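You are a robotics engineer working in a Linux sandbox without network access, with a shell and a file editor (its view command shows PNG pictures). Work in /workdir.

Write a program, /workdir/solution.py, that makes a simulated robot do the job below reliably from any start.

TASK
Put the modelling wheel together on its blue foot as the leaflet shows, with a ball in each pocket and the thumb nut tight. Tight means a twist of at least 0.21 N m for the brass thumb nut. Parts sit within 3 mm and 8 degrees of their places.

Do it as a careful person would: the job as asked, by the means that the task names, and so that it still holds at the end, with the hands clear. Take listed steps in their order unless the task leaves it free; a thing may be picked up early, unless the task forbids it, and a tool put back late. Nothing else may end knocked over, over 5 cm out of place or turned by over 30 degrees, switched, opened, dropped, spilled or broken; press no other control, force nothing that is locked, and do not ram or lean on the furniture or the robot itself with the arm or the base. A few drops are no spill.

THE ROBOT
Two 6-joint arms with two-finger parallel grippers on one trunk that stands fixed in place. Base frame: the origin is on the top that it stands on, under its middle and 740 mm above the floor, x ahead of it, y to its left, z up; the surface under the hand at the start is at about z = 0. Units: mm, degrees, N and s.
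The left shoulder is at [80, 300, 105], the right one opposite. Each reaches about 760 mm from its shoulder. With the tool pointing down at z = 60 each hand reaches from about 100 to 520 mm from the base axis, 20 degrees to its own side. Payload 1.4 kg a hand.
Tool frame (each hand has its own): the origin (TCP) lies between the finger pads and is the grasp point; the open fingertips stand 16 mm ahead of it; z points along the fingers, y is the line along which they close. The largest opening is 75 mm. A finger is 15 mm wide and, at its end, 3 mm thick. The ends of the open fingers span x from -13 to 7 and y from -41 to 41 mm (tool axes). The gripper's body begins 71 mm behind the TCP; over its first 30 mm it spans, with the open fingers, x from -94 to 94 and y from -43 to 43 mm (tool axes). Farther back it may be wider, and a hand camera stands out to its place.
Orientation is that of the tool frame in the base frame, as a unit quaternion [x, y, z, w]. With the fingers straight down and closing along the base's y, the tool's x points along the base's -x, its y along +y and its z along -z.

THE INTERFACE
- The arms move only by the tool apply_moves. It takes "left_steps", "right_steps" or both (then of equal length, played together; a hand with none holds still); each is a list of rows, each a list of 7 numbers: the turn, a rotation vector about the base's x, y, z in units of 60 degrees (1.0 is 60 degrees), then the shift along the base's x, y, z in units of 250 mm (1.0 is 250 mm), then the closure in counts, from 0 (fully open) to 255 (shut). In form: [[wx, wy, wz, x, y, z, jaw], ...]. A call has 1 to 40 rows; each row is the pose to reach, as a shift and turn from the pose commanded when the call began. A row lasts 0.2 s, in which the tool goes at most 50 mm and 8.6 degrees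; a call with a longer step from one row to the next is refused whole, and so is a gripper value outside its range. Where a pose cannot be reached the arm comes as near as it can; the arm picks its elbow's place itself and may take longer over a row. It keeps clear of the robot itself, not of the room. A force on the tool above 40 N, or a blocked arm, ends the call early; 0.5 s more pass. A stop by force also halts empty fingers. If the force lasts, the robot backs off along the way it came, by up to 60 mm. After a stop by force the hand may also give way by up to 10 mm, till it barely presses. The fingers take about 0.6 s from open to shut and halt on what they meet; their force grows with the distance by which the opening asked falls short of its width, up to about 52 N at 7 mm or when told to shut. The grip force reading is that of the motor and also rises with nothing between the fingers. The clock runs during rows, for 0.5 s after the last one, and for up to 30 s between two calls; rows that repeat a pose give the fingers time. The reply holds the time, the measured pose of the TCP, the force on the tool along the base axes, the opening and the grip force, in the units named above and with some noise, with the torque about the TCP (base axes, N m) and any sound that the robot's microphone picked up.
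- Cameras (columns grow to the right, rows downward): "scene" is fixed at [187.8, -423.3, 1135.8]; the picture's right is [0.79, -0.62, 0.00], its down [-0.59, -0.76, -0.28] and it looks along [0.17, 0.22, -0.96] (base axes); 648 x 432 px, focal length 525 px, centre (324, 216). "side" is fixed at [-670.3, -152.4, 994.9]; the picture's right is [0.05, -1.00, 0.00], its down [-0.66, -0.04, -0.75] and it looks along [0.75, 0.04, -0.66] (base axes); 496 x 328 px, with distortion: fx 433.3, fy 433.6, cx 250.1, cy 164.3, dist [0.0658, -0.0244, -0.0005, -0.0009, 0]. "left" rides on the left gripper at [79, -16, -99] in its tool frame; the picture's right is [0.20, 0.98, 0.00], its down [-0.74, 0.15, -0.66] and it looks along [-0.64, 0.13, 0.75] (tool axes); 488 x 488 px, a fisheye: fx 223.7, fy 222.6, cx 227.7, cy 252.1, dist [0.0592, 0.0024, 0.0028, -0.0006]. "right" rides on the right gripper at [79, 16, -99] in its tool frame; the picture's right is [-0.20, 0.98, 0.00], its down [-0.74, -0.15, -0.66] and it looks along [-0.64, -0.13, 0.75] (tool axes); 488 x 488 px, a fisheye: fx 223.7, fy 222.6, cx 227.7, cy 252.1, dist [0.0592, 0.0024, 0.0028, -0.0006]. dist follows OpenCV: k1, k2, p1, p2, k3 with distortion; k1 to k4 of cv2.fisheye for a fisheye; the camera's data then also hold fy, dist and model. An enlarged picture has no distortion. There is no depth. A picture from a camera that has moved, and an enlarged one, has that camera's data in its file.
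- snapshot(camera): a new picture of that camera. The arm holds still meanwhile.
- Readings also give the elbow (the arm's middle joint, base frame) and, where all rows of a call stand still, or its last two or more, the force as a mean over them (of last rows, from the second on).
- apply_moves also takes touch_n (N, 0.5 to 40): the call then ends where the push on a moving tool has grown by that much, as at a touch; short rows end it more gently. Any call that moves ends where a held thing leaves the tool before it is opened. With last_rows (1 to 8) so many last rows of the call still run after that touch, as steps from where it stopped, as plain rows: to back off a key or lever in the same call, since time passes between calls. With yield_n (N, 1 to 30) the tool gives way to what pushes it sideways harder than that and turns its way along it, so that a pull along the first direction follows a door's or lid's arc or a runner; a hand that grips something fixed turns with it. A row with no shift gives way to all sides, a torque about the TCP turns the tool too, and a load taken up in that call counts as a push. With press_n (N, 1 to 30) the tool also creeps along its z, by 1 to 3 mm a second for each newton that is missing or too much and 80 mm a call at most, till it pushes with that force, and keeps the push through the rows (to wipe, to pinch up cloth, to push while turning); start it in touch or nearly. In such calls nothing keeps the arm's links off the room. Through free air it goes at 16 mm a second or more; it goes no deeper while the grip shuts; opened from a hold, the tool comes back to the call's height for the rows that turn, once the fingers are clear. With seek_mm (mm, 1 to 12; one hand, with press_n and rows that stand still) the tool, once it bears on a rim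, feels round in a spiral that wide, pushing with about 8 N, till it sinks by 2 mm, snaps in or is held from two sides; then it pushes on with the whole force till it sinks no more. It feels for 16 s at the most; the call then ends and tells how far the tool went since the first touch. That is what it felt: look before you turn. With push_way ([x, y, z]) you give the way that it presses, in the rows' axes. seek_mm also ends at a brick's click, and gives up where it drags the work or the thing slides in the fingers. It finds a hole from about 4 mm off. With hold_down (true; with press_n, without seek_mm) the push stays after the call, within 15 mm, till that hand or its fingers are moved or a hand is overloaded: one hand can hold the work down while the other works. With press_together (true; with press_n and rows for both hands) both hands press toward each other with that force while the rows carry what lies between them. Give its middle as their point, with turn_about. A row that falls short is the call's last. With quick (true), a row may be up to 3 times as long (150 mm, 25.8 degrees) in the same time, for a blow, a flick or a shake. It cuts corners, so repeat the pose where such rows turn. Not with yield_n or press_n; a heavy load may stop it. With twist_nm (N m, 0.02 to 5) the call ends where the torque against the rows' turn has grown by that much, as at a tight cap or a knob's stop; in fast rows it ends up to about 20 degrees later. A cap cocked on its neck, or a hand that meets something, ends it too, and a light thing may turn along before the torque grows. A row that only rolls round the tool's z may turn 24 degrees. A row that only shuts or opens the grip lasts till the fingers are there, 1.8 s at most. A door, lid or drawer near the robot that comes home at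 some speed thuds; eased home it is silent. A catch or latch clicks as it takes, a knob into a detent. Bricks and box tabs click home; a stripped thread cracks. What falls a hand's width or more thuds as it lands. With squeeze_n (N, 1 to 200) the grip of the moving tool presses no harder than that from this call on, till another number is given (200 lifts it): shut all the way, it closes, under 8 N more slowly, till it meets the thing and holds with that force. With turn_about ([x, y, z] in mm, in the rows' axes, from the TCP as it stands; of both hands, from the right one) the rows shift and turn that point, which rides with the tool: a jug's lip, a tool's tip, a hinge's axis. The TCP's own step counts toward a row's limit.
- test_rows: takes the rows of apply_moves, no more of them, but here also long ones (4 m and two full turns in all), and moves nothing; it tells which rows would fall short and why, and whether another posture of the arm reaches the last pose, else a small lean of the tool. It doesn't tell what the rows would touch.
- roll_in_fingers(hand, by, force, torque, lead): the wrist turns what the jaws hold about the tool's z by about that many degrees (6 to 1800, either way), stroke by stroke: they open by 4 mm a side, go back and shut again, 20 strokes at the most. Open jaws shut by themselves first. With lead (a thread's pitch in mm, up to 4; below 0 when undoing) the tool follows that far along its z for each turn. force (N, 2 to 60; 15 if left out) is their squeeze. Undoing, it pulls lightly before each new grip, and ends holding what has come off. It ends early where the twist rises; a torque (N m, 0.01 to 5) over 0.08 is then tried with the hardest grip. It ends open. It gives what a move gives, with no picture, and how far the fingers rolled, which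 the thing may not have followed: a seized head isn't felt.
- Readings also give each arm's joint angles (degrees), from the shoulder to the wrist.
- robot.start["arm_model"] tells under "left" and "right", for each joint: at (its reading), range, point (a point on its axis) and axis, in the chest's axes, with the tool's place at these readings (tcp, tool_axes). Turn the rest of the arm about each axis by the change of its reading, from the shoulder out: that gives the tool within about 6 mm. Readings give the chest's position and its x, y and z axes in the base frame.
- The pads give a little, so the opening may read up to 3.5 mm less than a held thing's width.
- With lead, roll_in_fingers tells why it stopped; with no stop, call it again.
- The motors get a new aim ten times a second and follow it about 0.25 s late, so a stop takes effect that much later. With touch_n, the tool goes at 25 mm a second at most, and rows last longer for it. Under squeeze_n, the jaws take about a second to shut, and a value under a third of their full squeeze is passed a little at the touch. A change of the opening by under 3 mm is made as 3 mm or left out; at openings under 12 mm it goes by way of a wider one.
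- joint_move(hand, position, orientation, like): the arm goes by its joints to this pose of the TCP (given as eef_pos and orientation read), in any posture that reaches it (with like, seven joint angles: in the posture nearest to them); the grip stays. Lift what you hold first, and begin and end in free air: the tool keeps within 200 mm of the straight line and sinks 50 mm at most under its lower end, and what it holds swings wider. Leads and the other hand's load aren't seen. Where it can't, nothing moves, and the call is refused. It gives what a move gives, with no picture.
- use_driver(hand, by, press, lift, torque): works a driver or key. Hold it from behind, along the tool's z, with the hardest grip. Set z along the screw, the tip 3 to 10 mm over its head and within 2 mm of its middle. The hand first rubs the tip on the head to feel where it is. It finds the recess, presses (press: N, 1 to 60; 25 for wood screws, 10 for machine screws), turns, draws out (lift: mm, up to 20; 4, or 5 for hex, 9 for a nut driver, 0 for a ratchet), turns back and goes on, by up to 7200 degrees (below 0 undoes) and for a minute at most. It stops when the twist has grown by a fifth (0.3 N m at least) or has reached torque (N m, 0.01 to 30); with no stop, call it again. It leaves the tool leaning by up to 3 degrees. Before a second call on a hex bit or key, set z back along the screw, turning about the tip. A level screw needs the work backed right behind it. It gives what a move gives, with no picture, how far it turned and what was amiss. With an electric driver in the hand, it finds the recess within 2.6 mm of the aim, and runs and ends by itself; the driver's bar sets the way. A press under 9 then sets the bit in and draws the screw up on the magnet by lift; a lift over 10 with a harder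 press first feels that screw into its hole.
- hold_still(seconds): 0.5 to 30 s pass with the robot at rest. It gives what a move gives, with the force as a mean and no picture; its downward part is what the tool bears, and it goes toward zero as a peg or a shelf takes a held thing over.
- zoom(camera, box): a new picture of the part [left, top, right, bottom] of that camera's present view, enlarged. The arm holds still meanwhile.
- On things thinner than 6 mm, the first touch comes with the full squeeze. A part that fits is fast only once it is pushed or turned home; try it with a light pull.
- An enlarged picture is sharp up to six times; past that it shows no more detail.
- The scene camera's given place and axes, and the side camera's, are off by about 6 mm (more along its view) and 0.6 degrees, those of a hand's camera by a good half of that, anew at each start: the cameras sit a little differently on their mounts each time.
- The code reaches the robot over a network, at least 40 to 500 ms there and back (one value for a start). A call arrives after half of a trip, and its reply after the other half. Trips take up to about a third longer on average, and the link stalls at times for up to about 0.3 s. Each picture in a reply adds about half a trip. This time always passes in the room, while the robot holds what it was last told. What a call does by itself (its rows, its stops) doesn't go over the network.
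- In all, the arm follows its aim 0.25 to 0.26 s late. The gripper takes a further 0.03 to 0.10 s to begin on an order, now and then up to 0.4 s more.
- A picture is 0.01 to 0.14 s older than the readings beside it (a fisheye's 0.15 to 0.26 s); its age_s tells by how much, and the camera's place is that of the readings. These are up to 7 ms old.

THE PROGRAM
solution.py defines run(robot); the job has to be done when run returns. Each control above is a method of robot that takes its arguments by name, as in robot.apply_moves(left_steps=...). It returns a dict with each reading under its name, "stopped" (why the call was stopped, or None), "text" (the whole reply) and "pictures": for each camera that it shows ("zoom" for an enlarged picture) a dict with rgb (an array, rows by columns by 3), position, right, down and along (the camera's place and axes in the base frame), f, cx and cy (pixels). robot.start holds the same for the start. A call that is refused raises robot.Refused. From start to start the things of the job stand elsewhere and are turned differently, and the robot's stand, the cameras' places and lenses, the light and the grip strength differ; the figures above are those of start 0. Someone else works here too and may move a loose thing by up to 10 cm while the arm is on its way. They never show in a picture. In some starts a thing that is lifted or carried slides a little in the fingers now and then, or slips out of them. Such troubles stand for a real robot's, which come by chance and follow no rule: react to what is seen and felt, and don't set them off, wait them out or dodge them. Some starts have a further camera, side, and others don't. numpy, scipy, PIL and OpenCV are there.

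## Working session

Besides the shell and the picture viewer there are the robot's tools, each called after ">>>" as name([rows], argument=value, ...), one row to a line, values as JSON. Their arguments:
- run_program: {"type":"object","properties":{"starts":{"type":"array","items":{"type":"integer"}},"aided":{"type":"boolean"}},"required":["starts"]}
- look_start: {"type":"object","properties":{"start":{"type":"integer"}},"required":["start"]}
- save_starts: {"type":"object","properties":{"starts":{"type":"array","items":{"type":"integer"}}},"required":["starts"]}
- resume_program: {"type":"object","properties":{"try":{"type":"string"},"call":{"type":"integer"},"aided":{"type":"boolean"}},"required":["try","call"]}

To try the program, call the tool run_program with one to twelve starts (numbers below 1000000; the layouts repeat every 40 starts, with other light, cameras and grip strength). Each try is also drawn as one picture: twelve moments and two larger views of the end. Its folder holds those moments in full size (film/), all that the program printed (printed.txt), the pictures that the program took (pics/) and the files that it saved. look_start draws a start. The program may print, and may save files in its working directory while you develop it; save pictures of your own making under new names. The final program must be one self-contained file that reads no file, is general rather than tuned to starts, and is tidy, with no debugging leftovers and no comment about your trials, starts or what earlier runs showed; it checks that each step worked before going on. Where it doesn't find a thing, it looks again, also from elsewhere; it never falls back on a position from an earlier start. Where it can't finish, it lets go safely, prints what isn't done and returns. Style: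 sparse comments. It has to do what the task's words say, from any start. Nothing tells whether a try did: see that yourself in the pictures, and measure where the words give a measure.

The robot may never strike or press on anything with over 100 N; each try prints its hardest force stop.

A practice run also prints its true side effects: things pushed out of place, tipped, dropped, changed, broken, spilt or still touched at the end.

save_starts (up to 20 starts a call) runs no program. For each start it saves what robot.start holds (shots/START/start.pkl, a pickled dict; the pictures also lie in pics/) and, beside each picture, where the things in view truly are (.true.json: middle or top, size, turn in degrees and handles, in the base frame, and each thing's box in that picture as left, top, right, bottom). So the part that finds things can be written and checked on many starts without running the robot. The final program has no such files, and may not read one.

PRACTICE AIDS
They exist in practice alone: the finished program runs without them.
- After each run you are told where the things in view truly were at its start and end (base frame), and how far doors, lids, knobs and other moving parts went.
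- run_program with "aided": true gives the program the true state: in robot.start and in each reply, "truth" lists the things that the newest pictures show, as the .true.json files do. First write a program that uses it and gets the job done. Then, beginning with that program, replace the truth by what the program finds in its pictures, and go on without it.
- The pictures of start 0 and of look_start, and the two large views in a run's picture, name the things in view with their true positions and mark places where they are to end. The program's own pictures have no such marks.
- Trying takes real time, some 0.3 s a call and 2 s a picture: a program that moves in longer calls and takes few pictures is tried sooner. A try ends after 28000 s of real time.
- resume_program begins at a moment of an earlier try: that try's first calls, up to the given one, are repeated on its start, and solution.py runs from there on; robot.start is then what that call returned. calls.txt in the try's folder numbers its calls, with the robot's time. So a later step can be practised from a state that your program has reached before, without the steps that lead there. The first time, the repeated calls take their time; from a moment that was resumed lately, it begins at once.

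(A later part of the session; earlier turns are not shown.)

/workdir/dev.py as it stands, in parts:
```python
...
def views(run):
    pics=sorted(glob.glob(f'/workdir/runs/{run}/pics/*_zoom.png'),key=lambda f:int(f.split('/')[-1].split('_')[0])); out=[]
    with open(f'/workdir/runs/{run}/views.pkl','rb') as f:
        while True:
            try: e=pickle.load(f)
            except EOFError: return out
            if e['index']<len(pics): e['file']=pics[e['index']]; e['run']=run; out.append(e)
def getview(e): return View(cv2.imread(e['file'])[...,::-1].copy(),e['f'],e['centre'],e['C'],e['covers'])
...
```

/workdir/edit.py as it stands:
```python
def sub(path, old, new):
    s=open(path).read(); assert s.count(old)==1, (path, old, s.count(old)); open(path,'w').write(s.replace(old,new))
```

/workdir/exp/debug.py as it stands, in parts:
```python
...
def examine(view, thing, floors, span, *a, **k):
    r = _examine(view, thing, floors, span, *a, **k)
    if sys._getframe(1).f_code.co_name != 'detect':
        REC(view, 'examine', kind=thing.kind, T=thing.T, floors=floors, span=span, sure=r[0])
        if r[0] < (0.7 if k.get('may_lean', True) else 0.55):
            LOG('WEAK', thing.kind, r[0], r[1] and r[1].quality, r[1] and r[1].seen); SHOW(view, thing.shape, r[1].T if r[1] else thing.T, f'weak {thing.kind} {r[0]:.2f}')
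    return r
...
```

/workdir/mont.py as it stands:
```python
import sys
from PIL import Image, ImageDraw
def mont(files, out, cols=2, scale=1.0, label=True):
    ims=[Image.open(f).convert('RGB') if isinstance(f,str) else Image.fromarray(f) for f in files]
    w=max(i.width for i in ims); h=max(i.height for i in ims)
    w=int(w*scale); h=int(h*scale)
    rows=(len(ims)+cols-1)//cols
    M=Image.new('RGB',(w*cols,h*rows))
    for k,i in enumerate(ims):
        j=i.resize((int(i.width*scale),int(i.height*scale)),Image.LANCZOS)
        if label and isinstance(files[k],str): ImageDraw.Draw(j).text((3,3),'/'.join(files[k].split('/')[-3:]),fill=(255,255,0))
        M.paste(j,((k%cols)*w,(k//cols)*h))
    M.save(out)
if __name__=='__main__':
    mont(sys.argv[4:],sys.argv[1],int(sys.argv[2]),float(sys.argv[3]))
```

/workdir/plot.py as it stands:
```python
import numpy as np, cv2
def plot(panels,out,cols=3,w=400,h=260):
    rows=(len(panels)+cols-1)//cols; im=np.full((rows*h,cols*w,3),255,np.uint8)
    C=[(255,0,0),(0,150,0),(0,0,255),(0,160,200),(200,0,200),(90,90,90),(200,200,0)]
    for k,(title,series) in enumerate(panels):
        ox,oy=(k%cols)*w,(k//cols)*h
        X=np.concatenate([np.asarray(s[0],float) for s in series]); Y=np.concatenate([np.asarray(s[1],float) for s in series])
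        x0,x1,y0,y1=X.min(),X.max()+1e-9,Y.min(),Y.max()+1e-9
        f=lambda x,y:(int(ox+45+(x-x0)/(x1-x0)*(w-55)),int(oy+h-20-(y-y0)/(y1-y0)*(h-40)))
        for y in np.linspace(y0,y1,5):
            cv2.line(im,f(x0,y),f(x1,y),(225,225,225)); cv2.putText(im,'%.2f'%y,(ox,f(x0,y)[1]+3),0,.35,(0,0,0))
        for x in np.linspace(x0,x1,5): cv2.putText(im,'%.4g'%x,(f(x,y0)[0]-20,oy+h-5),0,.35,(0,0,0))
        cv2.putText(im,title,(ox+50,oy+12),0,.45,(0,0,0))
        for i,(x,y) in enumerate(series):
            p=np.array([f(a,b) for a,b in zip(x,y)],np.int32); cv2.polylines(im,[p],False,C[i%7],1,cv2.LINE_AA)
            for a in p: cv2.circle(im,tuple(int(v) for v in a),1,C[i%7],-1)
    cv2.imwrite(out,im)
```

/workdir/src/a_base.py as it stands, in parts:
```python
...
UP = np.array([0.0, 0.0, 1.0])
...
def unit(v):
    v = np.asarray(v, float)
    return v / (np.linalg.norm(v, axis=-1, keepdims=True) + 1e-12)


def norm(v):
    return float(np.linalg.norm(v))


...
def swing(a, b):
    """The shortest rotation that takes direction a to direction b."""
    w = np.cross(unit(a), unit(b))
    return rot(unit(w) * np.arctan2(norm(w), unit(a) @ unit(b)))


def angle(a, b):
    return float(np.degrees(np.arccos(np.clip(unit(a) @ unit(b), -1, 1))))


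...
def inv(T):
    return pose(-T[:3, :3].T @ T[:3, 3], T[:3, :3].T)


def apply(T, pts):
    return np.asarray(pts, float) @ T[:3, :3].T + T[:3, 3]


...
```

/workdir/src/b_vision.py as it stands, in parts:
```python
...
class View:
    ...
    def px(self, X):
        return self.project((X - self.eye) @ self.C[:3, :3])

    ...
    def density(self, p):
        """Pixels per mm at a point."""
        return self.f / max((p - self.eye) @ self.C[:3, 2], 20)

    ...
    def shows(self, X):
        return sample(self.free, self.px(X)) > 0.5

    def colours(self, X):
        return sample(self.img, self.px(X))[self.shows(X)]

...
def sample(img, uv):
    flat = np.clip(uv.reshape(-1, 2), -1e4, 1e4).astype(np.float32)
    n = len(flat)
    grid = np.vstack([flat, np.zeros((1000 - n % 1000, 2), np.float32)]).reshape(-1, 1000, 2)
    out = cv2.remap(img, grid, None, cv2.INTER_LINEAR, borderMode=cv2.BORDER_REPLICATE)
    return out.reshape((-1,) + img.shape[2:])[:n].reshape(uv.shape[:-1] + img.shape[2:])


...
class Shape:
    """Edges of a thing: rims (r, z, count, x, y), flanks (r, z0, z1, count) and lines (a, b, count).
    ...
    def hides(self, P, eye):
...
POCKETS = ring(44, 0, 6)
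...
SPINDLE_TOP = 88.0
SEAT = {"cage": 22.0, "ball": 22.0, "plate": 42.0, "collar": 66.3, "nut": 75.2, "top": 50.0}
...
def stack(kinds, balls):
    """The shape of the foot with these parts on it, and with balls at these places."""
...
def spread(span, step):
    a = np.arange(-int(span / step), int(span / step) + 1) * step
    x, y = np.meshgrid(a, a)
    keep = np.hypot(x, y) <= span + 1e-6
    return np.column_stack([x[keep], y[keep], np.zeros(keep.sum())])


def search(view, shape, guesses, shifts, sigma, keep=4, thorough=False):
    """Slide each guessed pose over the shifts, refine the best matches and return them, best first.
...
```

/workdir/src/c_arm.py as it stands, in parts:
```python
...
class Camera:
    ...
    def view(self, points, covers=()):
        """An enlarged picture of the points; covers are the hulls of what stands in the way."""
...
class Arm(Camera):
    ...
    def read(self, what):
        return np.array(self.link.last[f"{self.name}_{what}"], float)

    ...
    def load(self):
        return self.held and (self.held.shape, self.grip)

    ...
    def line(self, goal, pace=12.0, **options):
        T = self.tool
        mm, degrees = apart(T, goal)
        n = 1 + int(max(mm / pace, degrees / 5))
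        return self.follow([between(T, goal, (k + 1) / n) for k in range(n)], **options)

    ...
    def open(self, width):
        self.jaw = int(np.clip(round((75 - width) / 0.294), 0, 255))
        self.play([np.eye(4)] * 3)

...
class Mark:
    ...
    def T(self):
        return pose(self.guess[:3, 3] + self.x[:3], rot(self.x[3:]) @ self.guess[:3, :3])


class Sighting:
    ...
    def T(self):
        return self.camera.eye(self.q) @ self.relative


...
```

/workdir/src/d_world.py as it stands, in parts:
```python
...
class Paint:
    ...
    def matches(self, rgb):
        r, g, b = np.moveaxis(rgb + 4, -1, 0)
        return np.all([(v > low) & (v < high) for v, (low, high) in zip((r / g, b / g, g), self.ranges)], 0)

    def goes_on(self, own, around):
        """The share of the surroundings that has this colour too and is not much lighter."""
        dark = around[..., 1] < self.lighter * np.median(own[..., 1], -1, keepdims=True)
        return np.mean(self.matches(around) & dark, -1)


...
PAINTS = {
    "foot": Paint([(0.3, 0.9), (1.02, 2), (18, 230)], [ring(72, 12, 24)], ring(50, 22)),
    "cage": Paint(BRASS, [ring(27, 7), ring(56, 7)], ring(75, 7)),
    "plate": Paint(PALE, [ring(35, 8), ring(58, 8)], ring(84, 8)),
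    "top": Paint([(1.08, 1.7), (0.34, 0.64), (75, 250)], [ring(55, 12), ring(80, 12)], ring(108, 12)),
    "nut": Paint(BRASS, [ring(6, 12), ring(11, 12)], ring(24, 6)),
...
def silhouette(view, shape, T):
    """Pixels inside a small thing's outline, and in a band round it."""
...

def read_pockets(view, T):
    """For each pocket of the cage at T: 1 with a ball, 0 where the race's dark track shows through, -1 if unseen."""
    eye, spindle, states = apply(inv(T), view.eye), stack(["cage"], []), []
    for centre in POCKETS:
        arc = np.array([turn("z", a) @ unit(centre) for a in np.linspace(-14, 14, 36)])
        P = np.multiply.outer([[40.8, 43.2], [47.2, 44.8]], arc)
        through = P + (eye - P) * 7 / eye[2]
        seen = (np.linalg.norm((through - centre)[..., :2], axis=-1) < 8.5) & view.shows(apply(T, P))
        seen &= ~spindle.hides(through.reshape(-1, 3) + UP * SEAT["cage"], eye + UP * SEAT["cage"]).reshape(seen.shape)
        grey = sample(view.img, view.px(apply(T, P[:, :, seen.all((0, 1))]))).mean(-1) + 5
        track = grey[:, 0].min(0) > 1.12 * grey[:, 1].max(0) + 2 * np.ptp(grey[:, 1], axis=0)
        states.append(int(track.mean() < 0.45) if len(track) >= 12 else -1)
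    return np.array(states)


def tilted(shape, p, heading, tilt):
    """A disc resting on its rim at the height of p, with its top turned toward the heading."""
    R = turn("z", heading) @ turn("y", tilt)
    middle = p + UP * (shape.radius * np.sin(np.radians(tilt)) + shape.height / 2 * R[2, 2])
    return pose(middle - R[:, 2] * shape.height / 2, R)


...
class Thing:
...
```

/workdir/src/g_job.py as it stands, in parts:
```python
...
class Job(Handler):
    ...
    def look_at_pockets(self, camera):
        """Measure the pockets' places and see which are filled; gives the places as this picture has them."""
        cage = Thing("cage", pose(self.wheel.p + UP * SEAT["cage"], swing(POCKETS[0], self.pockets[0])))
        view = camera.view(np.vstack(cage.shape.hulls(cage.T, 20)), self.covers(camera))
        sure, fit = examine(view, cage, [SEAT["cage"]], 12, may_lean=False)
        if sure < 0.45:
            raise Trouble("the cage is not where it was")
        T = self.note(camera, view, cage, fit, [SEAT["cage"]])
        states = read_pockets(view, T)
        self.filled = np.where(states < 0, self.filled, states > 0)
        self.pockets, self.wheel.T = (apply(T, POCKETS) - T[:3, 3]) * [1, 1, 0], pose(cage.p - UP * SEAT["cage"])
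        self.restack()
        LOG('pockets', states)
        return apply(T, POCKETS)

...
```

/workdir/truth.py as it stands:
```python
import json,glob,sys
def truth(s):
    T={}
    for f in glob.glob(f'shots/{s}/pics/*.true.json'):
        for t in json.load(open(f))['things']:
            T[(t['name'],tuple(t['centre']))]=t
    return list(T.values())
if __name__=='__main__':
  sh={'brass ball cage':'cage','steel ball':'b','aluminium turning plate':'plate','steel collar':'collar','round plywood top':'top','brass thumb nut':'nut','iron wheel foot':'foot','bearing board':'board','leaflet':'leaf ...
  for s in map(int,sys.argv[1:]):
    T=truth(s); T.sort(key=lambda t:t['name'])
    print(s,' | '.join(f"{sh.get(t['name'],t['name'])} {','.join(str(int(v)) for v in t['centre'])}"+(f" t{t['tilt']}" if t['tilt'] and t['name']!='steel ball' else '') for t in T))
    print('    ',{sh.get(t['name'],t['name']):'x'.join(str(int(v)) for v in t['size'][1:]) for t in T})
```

```bash
cd /workdir && awk -F'[][]' '$2>=355 && $2<=403' runs/014_start5/log.txt | cut -c1-200; python3 -c "
from truth import truth
for t in truth(5):
    if 'nut' in t['name'] or 'foot' in t['name']: print(t)
"; head -5 runs/014_start5/calls.txt | cut -c1-300; sed -n 380,384p runs/014_start5/calls.txt | cut -c1-400
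```

```text
[355] spindle right nut q 0.88 b 0.94 seen 1.0 off [-1.9  0.5  1.3] tilt 0.4
[356]    . r 2 [-0.2 -2.1 -1.1] 112  p [ 357.4 -322.1   94.4] F [1.3 0.7 0.4] tz -0.03 w 41.9 g 0.1 t 551.2 
[357]    . r 3 [0. 0. 0.] 255 {'squeeze_n': 35} p [ 358.1 -321.7   94.6] F [-0.9  0.6  0.9] tz -0.05 w 28.9 g 30.8 t 552.9 
[358]    . r 30 [ 4.4  2.9 -0.9] 255 {'twist_nm': 0.15} p [ 362.4 -319.4   94.1] F [-0.2 -0.5  1. ] tz -0.01 w 27.9 g 31.2 t 559.5 
[359]    . r 2 [0. 0. 0.] 112  p [ 362.4 -319.5   94.1] F [ 1.4 -0.8  0.3] tz 0.02 w 42.0 g 0.1 t 560.7 
[360]    . r 17 [-4.6 -2.   0. ] 112 {'quick': True} p [ 358.5 -320.4   93.3] F [ 0.5 -0.1  0.4] tz -0.02 w 42.0 g 0.0 t 564.6 
[361] spindle right nut q 0.93 b 0.96 seen 1.0 off [-1.7  1.3  0.4] tilt 0.22
[362]    . r 2 [-0.5 -0.3  0. ] 112  p [ 356.6 -321.3   93.2] F [ 1.8 -0.1  0.5] tz -0.02 w 42.0 g 0.0 t 565.8 
[363]    . r 2 [1.4 0.6 0.1] 112  p [ 357.  -321.3   93.4] F [-0.6 -0.7 -0.2] tz -0.03 w 42.0 g 0.1 t 566.8 
[364]    . r 2 [ 1.   0.6 -0.1] 112  p [ 358.6 -320.3   93.3] F [-1.3 -0.2  0.4] tz -0.01 w 42.0 g 0.1 t 567.7 
[365]    . r 3 [0. 0. 0.] 255 {'squeeze_n': 35} p [ 358.4 -321.4   93.6] F [-0.5  0.2  0.2] tz -0.06 w 29.1 g 31.0 t 569.3 
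[366]    . r 30 [ 4.2  3.3 -0.8] 255 {'twist_nm': 0.15} p [ 362.7 -319.2   93.4] F [-0.5 -1.7  2.2] tz 0.01 w 27.9 g 31.6 t 576.2 
[367]    . r 2 [0. 0. 0.] 112  p [ 362.8 -318.2   93.2] F [ 0.4 -0.6  0. ] tz 0.03 w 42.0 g 0.2 t 577.6 
[368]    . r 17 [-4.8 -2.5  0.1] 112 {'quick': True} p [ 359.4 -318.9   92.6] F [ 0.2 -0.6  0.6] tz -0.01 w 42.0 g 0.1 t 581.6 
[369] spindle right nut q 0.95 b 0.97 seen 1.0 off [-2.   0.3 -0.1] tilt 0.39
[370]    . r 2 [-1.7 -2.8  0.2] 112  p [ 356.8 -322.    92.7] F [1.6 0.  0.1] tz -0.01 w 42.0 g 0.1 t 582.7 
[371]    . r 3 [0. 0. 0.] 255 {'squeeze_n': 35} p [ 358.  -321.5   93. ] F [ 0.3 -0.1  0.6] tz -0.04 w 29.0 g 32.0 t 584.4 
[372]    . r 30 [ 4.4  2.4 -0.7] 255 {'twist_nm': 0.15} p [ 362.4 -316.9   96.4] F [-0.7  0.5  0. ] tz -0.06 w 27.9 g 30.9 t 589.0 ['stopped in row 15 (right hand): the torque grew by the amount asked
[373]    . r 2 [0. 0. 0.] 112  p [ 362.5 -317.4   96.2] F [ 0.2 -0.2  1.1] tz 0.0 w 41.9 g 0.1 t 590.1 
[374]    . r 9 [-4.8 -4.3 -3.4] 112 {'quick': True} p [ 356.7 -321.8   92.2] F [0.9 0.2 0.1] tz -0.03 w 41.9 g 0.0 t 592.5 
[375] spindle right nut q 0.97 b 0.99 seen 1.0 off [-1.6  1.4 -0.6] tilt 0.17
[376]    . r 2 [1.4 1.2 0.1] 112  p [ 357.7 -321.7   92.5] F [ 0.6  0.5 -0.4] tz -0.02 w 41.9 g 0.3 t 593.6 
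[377]    . r 2 [ 0.4  1.1 -0.2] 112  p [ 358.2 -319.5   92.6] F [ 0.5 -0.4  0.1] tz 0.01 w 41.9 g 0.0 t 594.6 
[378]    . r 2 [-0.1 -1.1 -0.3] 112  p [ 358.7 -321.3   92.8] F [-0.7 -0.2  0.3] tz -0.01 w 41.9 g 0.2 t 595.6 
[379]    . r 3 [0. 0. 0.] 255 {'squeeze_n': 200} p [ 358.1 -321.1   92.6] F [-2.8  0.5  0.4] tz 0.07 w 29.9 g 53.9 t 596.9 
[380]    . r 3 [-0.   0.1  0.1] 255  p [ 358.  -320.9   92.7] F [1.9 0.2 2.4] tz 0.09 w 29.9 g 53.8 t 598.1 
[380] twist 0.09
[381]    . r 3 [-0.   0.1  0.1] 255  p [ 358.1 -321.    92.8] F [-0.8  0.4 -0.5] tz 0.1 w 29.9 g 53.9 t 599.2 
[381] twist 0.1
[382]    . r 3 [-0.   0.1  0.1] 255  p [ 358.2 -320.5   93. ] F [-1.4  0.   0.5] tz 0.12 w 29.9 g 54.2 t 600.4 
[382] twist 0.12
[383]    . r 3 [-0.   0.1  0.1] 255  p [ 358.2 -320.3   93.1] F [-1.5 -0.3 -0.6] tz 0.12 w 29.9 g 54.6 t 601.6 
[383] twist 0.12
[384]    . r 3 [0.  0.1 0.1] 255  p [ 358.3 -320.1   93.3] F [-1.8 -0.8  0.5] tz 0.15 w 29.9 g 53.7 t 602.7 
[384] twist 0.15
[385]    . r 3 [0.  0.1 0.1] 255  p [ 358.3 -320.3   93.5] F [-0.5 -1.1 -0.2] tz 0.17 w 29.9 g 53.9 t 603.9 
[385] twist 0.17
[386]    . r 3 [0.  0.1 0.1] 255  p [ 358.2 -320.3   93.4] F [-1.5 -0.4 -0.9] tz 0.18 w 29.9 g 53.9 t 605.1 
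[386] twist 0.18
[387]    . r 3 [0.  0.1 0.1] 255  p [ 358.2 -320.7   93.4] F [ 1.2 -1.  -0.3] tz 0.2 w 29.9 g 54.6 t 606.2 
[387] twist 0.2
[388]    . r 3 [-0.   0.1  0.1] 255  p [ 358.4 -320.    93.6] F [-0.4 -1.2 -1.2] tz 0.24 w 29.9 g 53.8 t 607.4 
[388] twist 0.24
[389]    . r 3 [0.  0.1 0.1] 255  p [ 358.4 -320.3   93.6] F [-0.1 -1.7 -1.6] tz 0.34 w 29.9 g 54.2 t 608.6 
[389] twist 0.34
[390]    . r 3 [0.  0.1 0.1] 255  p [ 358.4 -320.1   93.6] F [0.6 0.6 2.1] tz 0.34 w 29.9 g 55.1 t 609.7 
[390] twist 0.34
[391]    . r 3 [0.  0.1 0.1] 255  p [ 358.5 -319.9   93.7] F [1.  0.  1.3] tz 0.24 w 29.8 g 54.1 t 610.9 
[391] twist 0.24
[392]    . r 3 [0.  0.1 0.1] 255  p [ 358.9 -319.5   94.4] F [-0.2 -0.1 -1.7] tz 0.2 w 29.6 g 54.2 t 612.0 
[392] twist 0.2
[393]    . r 3 [0.  0.1 0.1] 255  p [ 358.8 -319.6   94.2] F [0.  0.6 1.6] tz 0.19 w 29.2 g 54.1 t 613.2 
[393] twist 0.19
[394]    . r 3 [0.  0.1 0.1] 255  p [ 358.5 -320.    94.2] F [-1.5 -0.2  2.3] tz 0.12 w 28.9 g 53.8 t 614.4 
[394] twist 0.12
[395]    . r 3 [0.  0.1 0.1] 255  p [ 359.2 -318.9   94.2] F [-1.   1.1  2.3] tz -0.04 w 27.9 g 54.3 t 615.5 
[395] twist -0.04
[396]    . r 3 [0.1 0.1 0.1] 255  p [ 359.4 -318.6   94.4] F [2.4 0.8 5.2] tz 0.18 w 27.9 g 54.0 t 616.7 
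[396] twist 0.18
[397]    . r 3 [0.1 0.1 0.1] 255  p [ 359.7 -318.4   94.6] F [1.5 1.4 1.2] tz 0.3 w 27.7 g 54.2 t 617.9 
[397] twist 0.3
[398]    . r 3 [0.1 0.1 0.1] 255  p [ 359.9 -318.5   94.7] F [0.1 0.1 1.2] tz 0.37 w 27.7 g 54.4 t 619.0 
[398] twist 0.37
[399]    . r 2 [0. 0. 0.] 112  p [ 358.5 -318.    94.9] F [ 0.9 -0.3  0.7] tz -0.01 w 41.7 g 0.1 t 620.2 
[400]    . r 4 [ 0.1  0.1 30. ] 112  p [ 359.2 -318.7  122.7] F [ 0.3  0.1 -0.5] tz 0.0 w 41.7 g 0.0 t 621.6 
[401]    . r 13 [27.6 -0.2  7.9] 112  p [ 385.9 -318.5  132.7] F [-0.6  0.3 -0.7] tz 0.01 w 41.7 g 0.0 t 624.8 
[402]    . r 2 [0. 0. 0.] 0  p [ 386.  -318.7  132.8] F [-0.3 -0.1  0. ] tz 0.01 w 74.8 g 0.0 t 626.0 
[403] TRUE ball [ 319. -305.   32.] tilt 13
[403] TRUE ball [ 394. -288.   32.] tilt 31
[403] spindle right nut q 0.89 b 0.95 seen 1.0 off [-1.   0.1 -0.2] tilt 0.59
[403] CHECKPOINT top
[403] PLAN top [ 611.3 -544.4   -0. ] right 5.37 (58, 44) 42.6 [-23.2  47.8 -33.7 -55.2   2.7   6. ] cpu 1.84
{'name': 'brass thumb nut', 'centre': [315.0, 4.0, 20.0], 'size': [31.0, 31.0, 12.0], 'yaw': -150.0, 'tilt': 0, 'foot_top_z': [14.0, 26.0], 'box': [17, 61, 65, 111]}
{'name': 'iron wheel foot', 'centre': [361.0, -318.0, 44.0], 'size': [156.0, 156.0, 88.0], 'yaw': -45.0, 'tilt': 0, 'foot_top_z': [0.0, 88.0]}
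1 2.2 s apply_moves
2 4.6 s apply_moves
3 4.6 s zoom
4 10.4 s apply_moves
5 20.3 s apply_moves
380 598.1 s apply_moves
381 599.2 s apply_moves
382 600.4 s apply_moves
383 601.6 s apply_moves
384 602.7 s apply_moves
```

```bash
cd /workdir
cat > exp/pk1.py <<'E'
exec(open('/workdir/dev.py').read())
out=[]
for run in ['010_start1','010_start8','010_start9','014_start0','014_start1','014_start5','014_start8','014_start9']:
    for e in views(run):
        if e['what']=='examine' and e['kind']=='cage' and list(e['floors'])==[22.0] and e['call']<330:
            v=getview(e); sure,fit=examine(v,Thing('cage',e['T']),[22.0],12,may_lean=False)
            if sure<.45: print(run,e['call'],'weak',sure); continue
            e['fit']=fit.T; out.append(e)
pickle.dump(out,open('/tmp/pk.pkl','wb')); print(len(out))
E
python3 exp/pk1.py
```

```text
147
```

```bash
cd /workdir && cat > exp/pk2.py <<'E'
exec(open('/workdir/dev.py').read())
E=pickle.load(open('/tmp/pk.pkl','rb'))
def patch(v,T,i,n=64):
    c=apply(T,POCKETS[i]+UP*10); R=swing(UP,v.eye-c)
    a=np.linspace(-17,17,n); X=c+a[None,:,None]*R[:,0]-a[:,None,None]*R[:,1]
    im=sample(v.rgb,v.px(X)).astype(float)*(.5+.5*v.shows(X))[...,None]
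    return (255*(im/255)**.8).astype(np.uint8)
def order(T): return np.argsort([(np.degrees(np.arctan2(*(T[:3,:3]@p)[1::-1]))+BASE)%360 for p in POCKETS])
if __name__=='__main__':
  for run in sys.argv[1:]:
    cols=[]; first=None
    for e in E:
        if e['run']!=run: continue
        v=getview(e); T=e['fit']
        if first is None: first=1; BASE=30-np.degrees(np.arctan2(*(T[:3,:3]@POCKETS[0])[1::-1]))
        st=read_pockets(v,T); col=[np.zeros((24,64,3),np.uint8)]
        cv2.putText(col[0],f"{e['call']}{e['cam'][0]}",(0,10),0,.35,(255,255,0)); cv2.putText(col[0],f"{v.density(T[:3,3]):.1f}",(0,22),0,.35,(255,255,0))
        for i in order(T):
            p=patch(v,T,i); cv2.putText(p,'?eF'[st[i]+1],(1,11),0,.45,(0,255,0)); col.append(p)
        cols.append(np.vstack(col))
    cv2.imwrite(f'/tmp/pk_{run}.png',np.hstack(cols[:24])[...,::-1])
E
python3 exp/pk2.py 014_start0 014_start5 014_start8 014_start9 && python3 mont.py /tmp/m.png 1 1 /tmp/pk_014_start8.png /tmp/pk_014_start9.png /tmp/pk_014_start0.png
```

```text
(no output)
```

View /tmp/m.png

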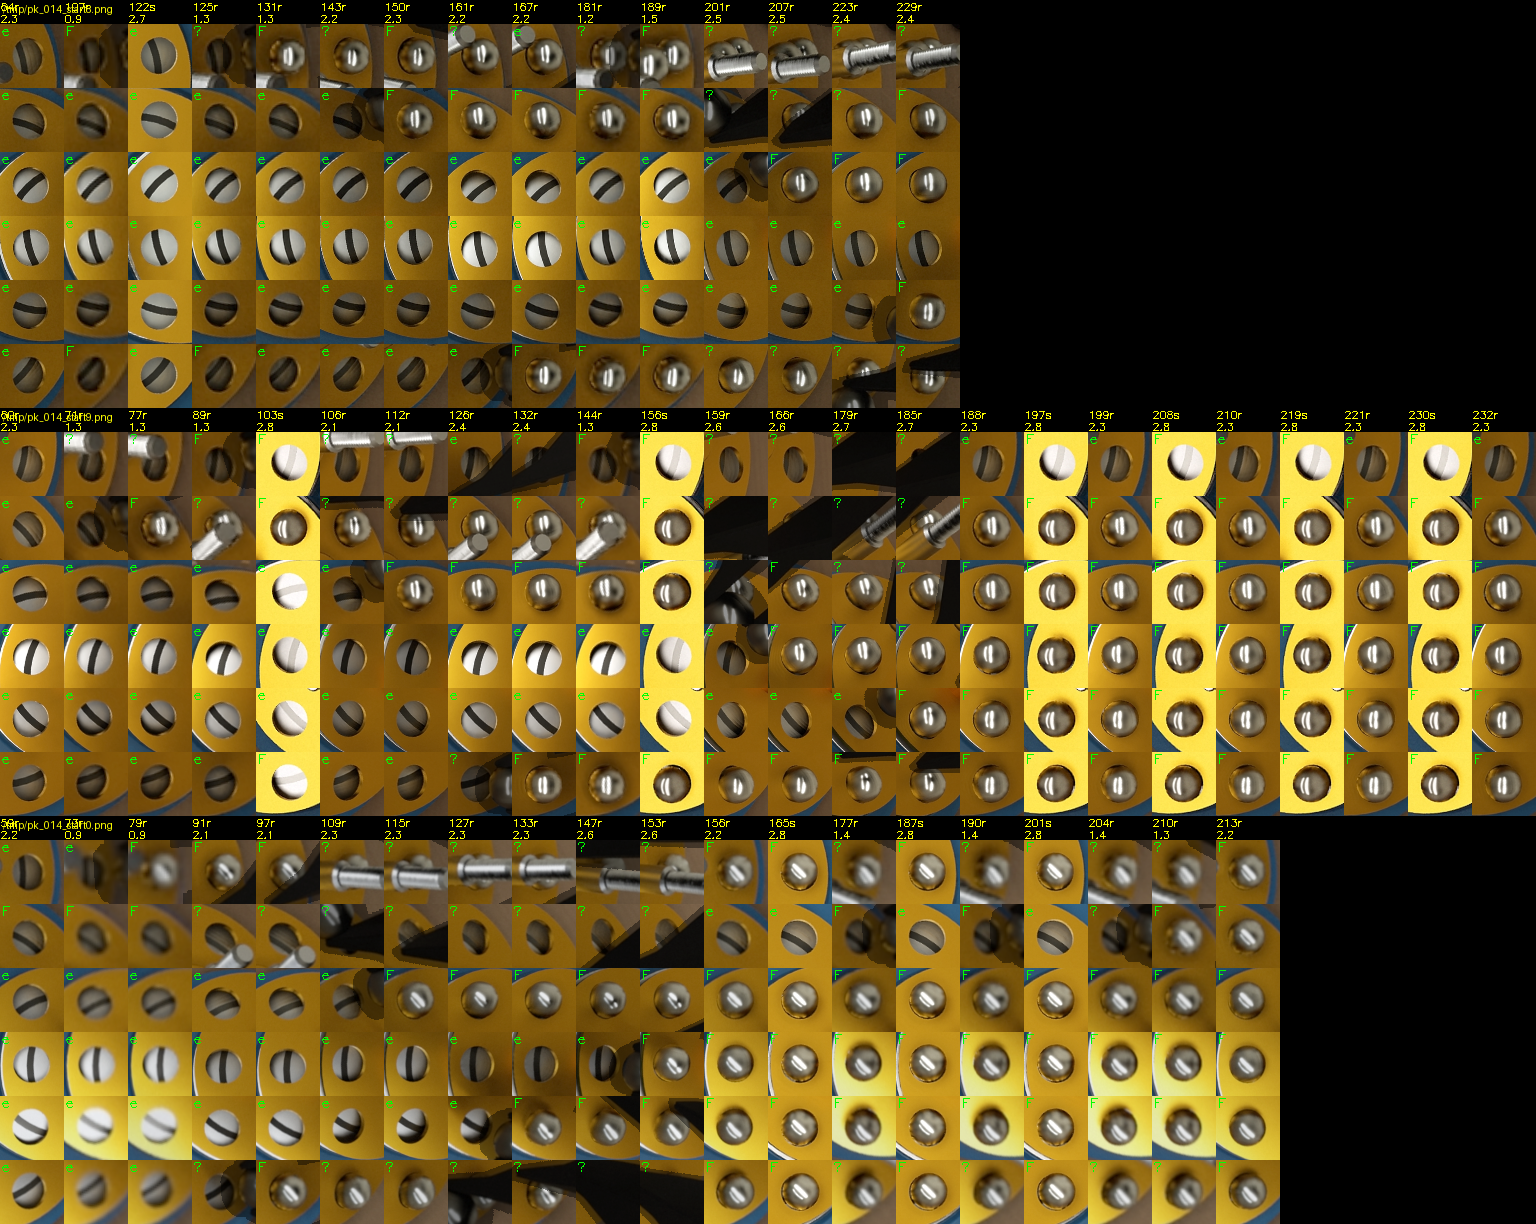

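```bash
cd /workdir && cat > exp/pk3.py <<'E'
exec(open('/workdir/exp/pk2.py').read().split("if __name__")[0])
def feats(view,T):
    eye, spindle, out = apply(inv(T), view.eye), stack(["cage"], []), []
    for centre in POCKETS:
        through = centre + spread(8.6, 0.7) + 7*UP
        P = through + (through - eye) * 7 / (eye[2]-7)
        seen = view.shows(apply(T, P)) & ~spindle.hides(through + UP * SEAT["cage"], eye + UP * SEAT["cage"])
        seen &= np.linalg.norm((P*3/7+through*4/7-centre)[:,:2],axis=1)<8.6
        P=P[seen]
        if len(P)<60: out.append((len(P),0,0,0,0)); continue
        g=np.log(sample(view.img, view.px(apply(T,P))).mean(-1)+10)
        r=np.linalg.norm(P[:,:2],axis=1); d=(P-centre)[:,:2]
        best=None
        for R in (43,44,45):
          for w in (.8,2.5):
            t=np.clip((2-abs(r-R))/w+.5,0,1)
            A=np.column_stack([np.ones(len(P)),d,t]); c=np.linalg.lstsq(A,g,rcond=None)[0]
            if c[3]>0: c=np.r_[np.linalg.lstsq(A[:,:3],g,rcond=None)[0],0]
            res=g-A@c
            m=(res.std(),-c[3],np.percentile(res,97))
            if best is None or m<best: best=m
        out.append((len(P),*best,angle(eye-centre,UP)))
    return out
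rows=[]
for k,e in enumerate(E):
    v=getview(e)
    for i,f in enumerate(feats(v,e['fit'])): rows.append((k,i,*f))
rows=np.array(rows); np.save('/tmp/pkf.npy',rows)
ok=rows[:,2]>=60
im=np.full((600,700,3),255,np.uint8)
for r in rows[ok]: cv2.circle(im,(int(20+r[3]*1000),int(580-r[4]*300)),2,(255,0,0) if r[2]<300 else (0,0,255) if r[6]>36 else (0,0,0),-1)
for a in range(7): cv2.line(im,(20+100*a,585),(20+100*a,599),(0,0,0))
cv2.imwrite('/tmp/m.png',im[...,::-1]); print(ok.sum(),len(rows),rows[:,2].max())
E
python3 exp/pk3.py
```

```text
842 882 463.0
```

View /tmp/m.png

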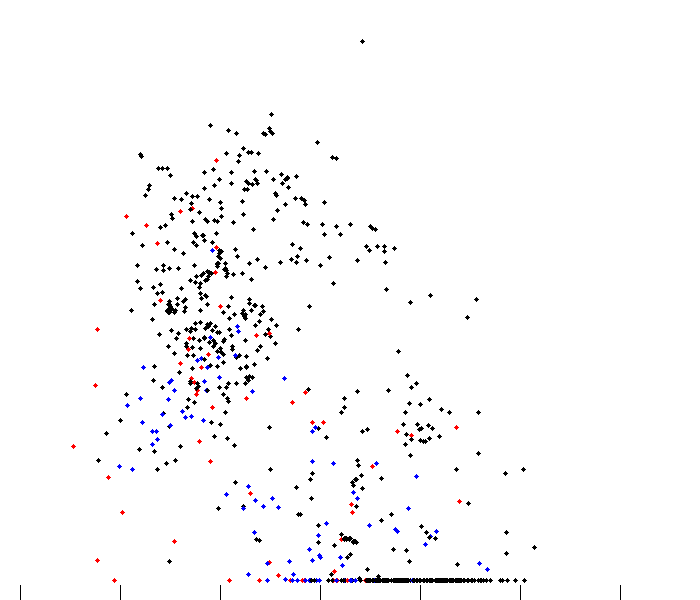

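```bash
cd /workdir && cat > exp/pk3.py <<'E'
exec(open('/workdir/exp/pk2.py').read().split("if __name__")[0])
def feats(view,T):
    eye, spindle, out = apply(inv(T), view.eye), stack(["cage"], []), []
    for centre in POCKETS:
        through = centre + spread(8.6, 0.6) + 7*UP
        P = through + (through - eye) * 7 / (eye[2]-7)
        seen = view.shows(apply(T, P)) & ~spindle.hides(through + UP * SEAT["cage"], eye + UP * SEAT["cage"])
        share=seen.mean()
        if share<.3: out.append((share,0,0,0,0,0)); continue
        rgb=sample(view.img, view.px(apply(T,P)))
        pale=rgb.min(-1)[seen]+10
        lo,hi=np.percentile(pale,[65,98])
        seen &= np.linalg.norm((P*3/7+through*4/7-centre)[:,:2],axis=1)<8.6
        P=P[seen]
        g=np.log(rgb[seen].mean(-1)+10)
        r=np.linalg.norm(P[:,:2],axis=1); d=(P-centre)[:,:2]
        best=None
        B=np.column_stack([np.ones(len(P)),d,d*d,d.prod(1)]); Q=np.linalg.qr(B)[0]
        g=g-Q@(Q.T@g); cc=[]
        for R in (43,43.5,44,44.5,45):
            t=np.clip((abs(r-R)-2)/1.5+.5,0,1); t=t-Q@(Q.T@t)
            cc.append(unit(t)@unit(g))
        out.append((share,np.log(hi/lo),max(cc),hi,angle(eye-centre,UP),view.density(apply(T,centre))))
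    return out
rows=[]
for k,e in enumerate(E):
    v=getview(e)
    for i,f in enumerate(feats(v,e['fit'])): rows.append((k,i,*f))
rows=np.array(rows); np.save('/tmp/pkf.npy',rows)
ok=rows[:,2]>=.3
im=np.full((500,700,3),255,np.uint8)
for r in rows[ok]: cv2.circle(im,(int(20+r[3]*400),int(250-r[4]*240)),2,(255,0,0) if r[2]<.9 else (0,0,255) if r[6]>36 else (0,0,0),-1)
for a in range(9): cv2.line(im,(20+80*a,485),(20+80*a,499),(0,0,0)); cv2.line(im,(0,10+48*a),(10,10+48*a),(0,0,0))
cv2.imwrite('/tmp/m.png',im[...,::-1]); print(ok.sum(),len(rows))
E
python3 exp/pk3.py
```

```text
830 882
```

View /tmp/m.png

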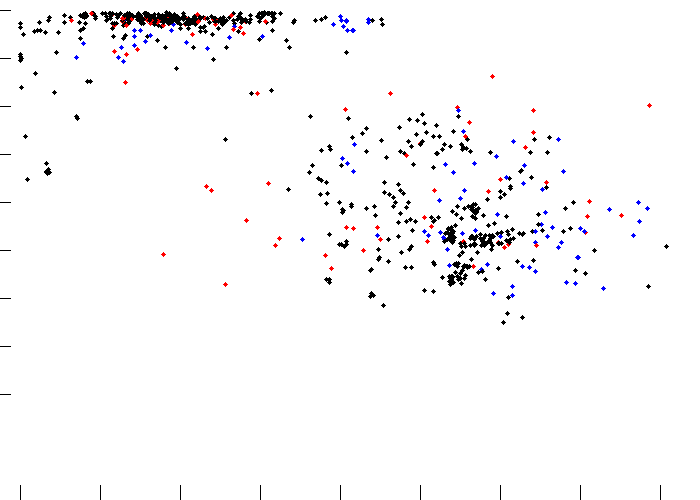

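```bash
cd /workdir && cat > exp/pk4.py <<'E'
exec(open('/workdir/exp/pk2.py').read().split("if __name__")[0])
rows=np.load('/tmp/pkf.npy'); rows=rows[rows[:,2]>=.3]
sel=rows[((rows[:,4]<.8)&(rows[:,3]<.76))|((rows[:,4]>.55)&(rows[:,4]<.85))]
ims=[]
for r in sel[np.argsort(sel[:,3])]:
    e=E[int(r[0])]; p=patch(getview(e),e['fit'],int(r[1]),90); cv2.putText(p,f'g{r[3]:.2f} c{r[4]:.2f}',(1,11),0,.38,(0,255,0)); cv2.putText(p,f's{r[2]:.2f}',(1,86),0,.38,(0,255,0)); ims.append(p)
mont(ims,'/tmp/m.png',12)
E
python3 exp/pk4.py
```

```text
(no output)
```

View /tmp/m.png

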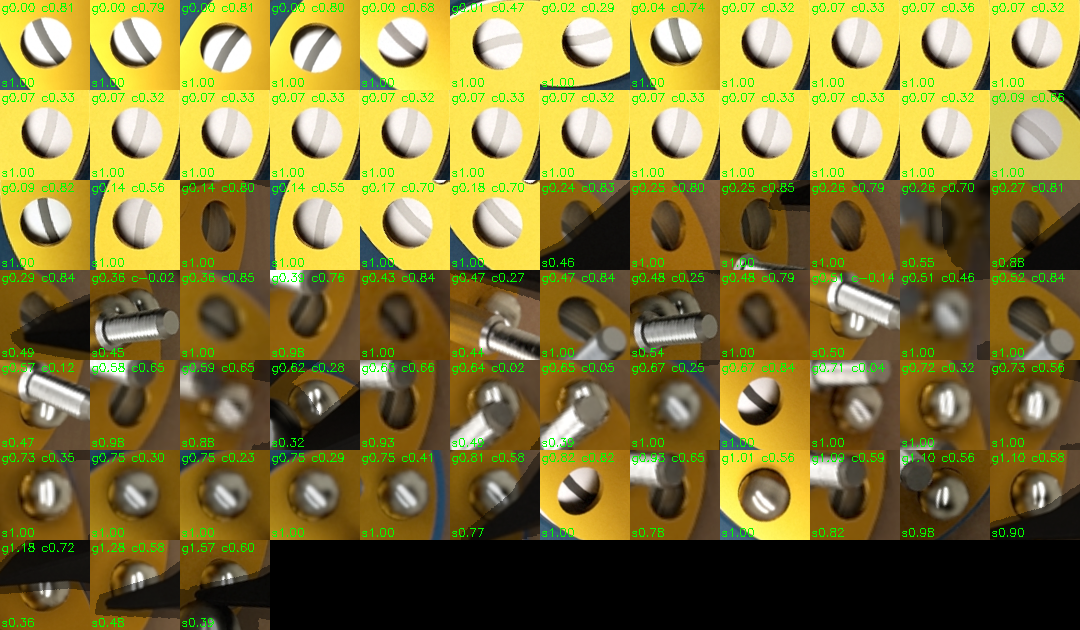

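```bash
cd /workdir && cat > /tmp/ed.py <<'E'
from edit import sub
s=open('src/d_world.py').read()
a=s.index('def read_pockets'); b=s.index('def tilted')
s=s[:a]+'''def read_pocket(view, T, centre):
    """For a pocket of the cage at T: 0 if the race's dark track shows through, 1 if a ball glints, else -1."""
    eye, mouth = apply(inv(T), view.eye), centre + spread(8.6, 0.6) + 7 * UP
    P = mouth + (mouth - eye) * 7 / (eye[2] - 7)
    seen = view.shows(apply(T, P)) & ~Shape(16, 68, 1, solids=[(16, 0, 19), (7, 0, 68)]).hides(mouth, eye)
    race = P[seen & (np.linalg.norm((P + mouth)[:, :2] / 2 - centre[:2], axis=1) < 8.6)]
    if len(race) < 0.4 * len(P):
        return -1
    xy = (race - centre)[:, :2]
    shading = np.linalg.qr(np.column_stack([np.ones(len(xy)), xy, xy * xy, xy.prod(1)]))[0]
    tracks = np.clip(np.abs(np.linalg.norm(race, axis=1) - np.linspace(43, 45, 5)[:, None]), 1.25, 2.75)
    patterns = np.vstack([np.log(view.colours(apply(T, race)).mean(1) + 10), tracks])
    grey, *tracks = unit(patterns - patterns @ shading @ shading.T)
    likeness = np.max(tracks @ grey)
    dull, bright = np.percentile(view.colours(apply(T, P[seen])).min(1) + 10, [65, 98])
    if likeness > 0.75 or seen.mean() > 0.9 and bright < 1.25 * dull:
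        return 0
    return 1 if seen.mean() > 0.8 and likeness < 0.62 and bright > 1.6 * dull else -1


'''+s[b:]
open('src/d_world.py','w').write(s)
sub('src/g_job.py','states = read_pockets(view, T)','states = np.array([read_pocket(view, T, centre) for centre in POCKETS])')
sub('exp/pk2.py','st=read_pockets(v,T)','st=[read_pocket(v,T,c) for c in POCKETS]')
E
python3 /tmp/ed.py 2>&1 || PYTHONPATH=$PYTHONPATH:. python3 /tmp/ed.py
cat > exp/pk5.py <<'E'
exec(open('/workdir/exp/pk2.py').read().split("if __name__")[0])
for run in sorted({e['run'] for e in E}):
    first=None; out=[]
    for e in E:
        if e['run']!=run: continue
        v=getview(e); T=e['fit']
        if first is None: first=1; BASE=30-np.degrees(np.arctan2(*(T[:3,:3]@POCKETS[0])[1::-1]))
        out.append(''.join('?.F'[read_pocket(v,T,POCKETS[i])+1] for i in order(T))+('s' if e['cam']=='scene' else ''))
    print(run,' '.join(out))
E
python3 exp/pk5.py
cat > exp/nb.py <<'E'
exec(open('/workdir/dev.py').read())
for run in sorted(glob.glob('runs/01[0-9]_*')):
    out=[]
    for e in views(run[5:]):
        if e['kind'] in ('nut','collar') and e['cam']!='scene':
            v=getview(e); th=Thing(e['kind'],e['T'])
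            if e['what']=='examine': s,fit=examine(v,th,e['floors'],e['span'])
            else:
                shifts = np.vstack([spread(4, th.shape.grain) + UP * h for h in np.arange(0, SPINDLE_TOP-SEAT[th.kind] + 2, 2)])
                fit=search(v,th.shape,[th.T],shifts,[2,2,4,2,2,8],8,True)[0]
            i,o=silhouette(v,th.shape,fit.T); own,ar=sample(v.img,i),sample(v.img,o); P=PAINTS[th.kind]
            out.append(f"{e['call']}{e['kind'][0]}{e['what'][0]} q{fit.quality:.2f} s{fit.sharpness:.2f} m{P.matches(own).mean():.2f} g{P.goes_on(own,ar):.2f} d{v.density(fit.p):.0f}")
    print(run,' | '.join(out[:9]))
E
python3 exp/nb.py
```

```text
010_start1 ...... .?.... .F.... .F.... FF.... ??.... ??F...
010_start8 ...... ...... F..... F..... FF.... ?F.... ?F...F ??...F ?FF..F FFF..? FFF.F? ?FF?F? ??FF??
010_start9 ...... ?..... ?F.... .?.... F?.... ?F.... ??F... F?F... ??F..F F??..F F?FF.F ??FF.F ???FF?
014_start0 ...... ?..... ?..... F..... ?....F ??...F ??F..F ?.F..? ?.F.F? ?.F.F? ??FFF? F.FFFF F.FFFFs F.FFFF F.FFFFs F.FFFF F.FFFFs F.FFFF FFFFFF FFFFFF
014_start1 ...... ...... .F.... .F.... .F....s .F.... .F....s .F.... .F....s .F.... .F....s ?F.... FF.... ??.... ??F... F?F... ??F..F F??..F F?FF.F ???F?F ???FF? FFFFFF
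014_start5 ...... ?..... ?..... ?..... ?....F ??...F ?.F..F ?.F..? ?.F.FF ?.F.F? ?.FFF? F.FFFF F.FFFFs F.FFFF FFFFFF FFFFFF
014_start8 ...... ...... ......s ...... F..... F..... FF.... ?F.... ?F...F ?F...F FF...F ??...F ??F..F ?FF..? ?FF.F?
014_start9 ...... ?..... ?F.... .?.... .F....s .F.... .FF... .?F... ??F..F .?F..F .FF..Fs .??..F .?FF.F ??FF.F ??FFFF .FFFFF .FFFFFs .FFFFF .FFFFFs .FFFFF .FFFFFs .FFFFF .FFFFFs .FFFFF .FFFFFs .FFFFF .FFFFFs .FFFFF .FFFFFs .FFFFF .FFFFFs .FFFFF .FFFFFs .FFFFF .FFFFFs .FFFFF .FFFFFs .FFFFF .FFFFFs .FFFFF .FFFFFs
runs/010_start1 
runs/010_start8 207ce q0.89 s0.80 m0.97 g0.00 d6 | 209ce q0.87 s0.80 m0.97 g0.00 d8 | 231ne q0.91 s0.87 m0.79 g0.00 d5 | 233ne q0.94 s0.88 m0.73 g0.00 d7
runs/010_start9 
runs/011_start8 
runs/012_start8 
runs/013_start8 
runs/014_start0 244ce q0.71 s0.65 m0.95 g0.00 d5 | 246ce q0.72 s0.71 m0.89 g0.00 d8 | 261ce q0.89 s0.78 m0.92 g0.00 d6 | 263ce q0.89 s0.81 m0.98 g0.00 d7 | 286cs q0.90 s0.89 m0.91 g0.00 d8 | 289ne q0.95 s0.91 m0.91 g0.00 d5 | 291ne q0.94 s0.89 m0.92 g0.00 d7 | 311ns q0.89 s0.87 m0.98 g0.00 d8 | 318ns q0.94 s0.91 m0.69 g0.00 d8
runs/014_start1 288ce q0.92 s0.81 m0.97 g0.00 d6 | 290ce q0.83 s0.74 m0.96 g0.00 d8 | 313cs q0.97 s0.96 m0.90 g0.00 d8 | 316ne q0.97 s0.91 m0.92 g0.00 d5 | 318ne q0.98 s0.91 m0.89 g0.00 d7 | 336ns q0.89 s0.88 m0.98 g0.00 d8 | 343ns q0.89 s0.86 m0.33 g0.00 d8 | 352ns q0.87 s0.87 m0.98 g0.00 d8 | 358ns q0.91 s0.89 m0.42 g0.00 d8
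runs/014_start5 262ce q0.82 s0.68 m0.96 g0.00 d6 | 264ce q0.85 s0.74 m0.97 g0.00 d8 | 286cs q0.93 s0.93 m0.92 g0.00 d8 | 289ne q0.95 s0.89 m0.92 g0.00 d5 | 291ne q0.95 s0.91 m0.91 g0.00 d7 | 310ns q0.89 s0.88 m0.99 g0.00 d8 | 317ns q0.95 s0.94 m0.98 g0.00 d8 | 324ns q0.91 s0.91 m0.98 g0.00 d8 | 330ns q0.93 s0.91 m0.98 g0.00 d8
runs/014_start8 
runs/014_start9 
```

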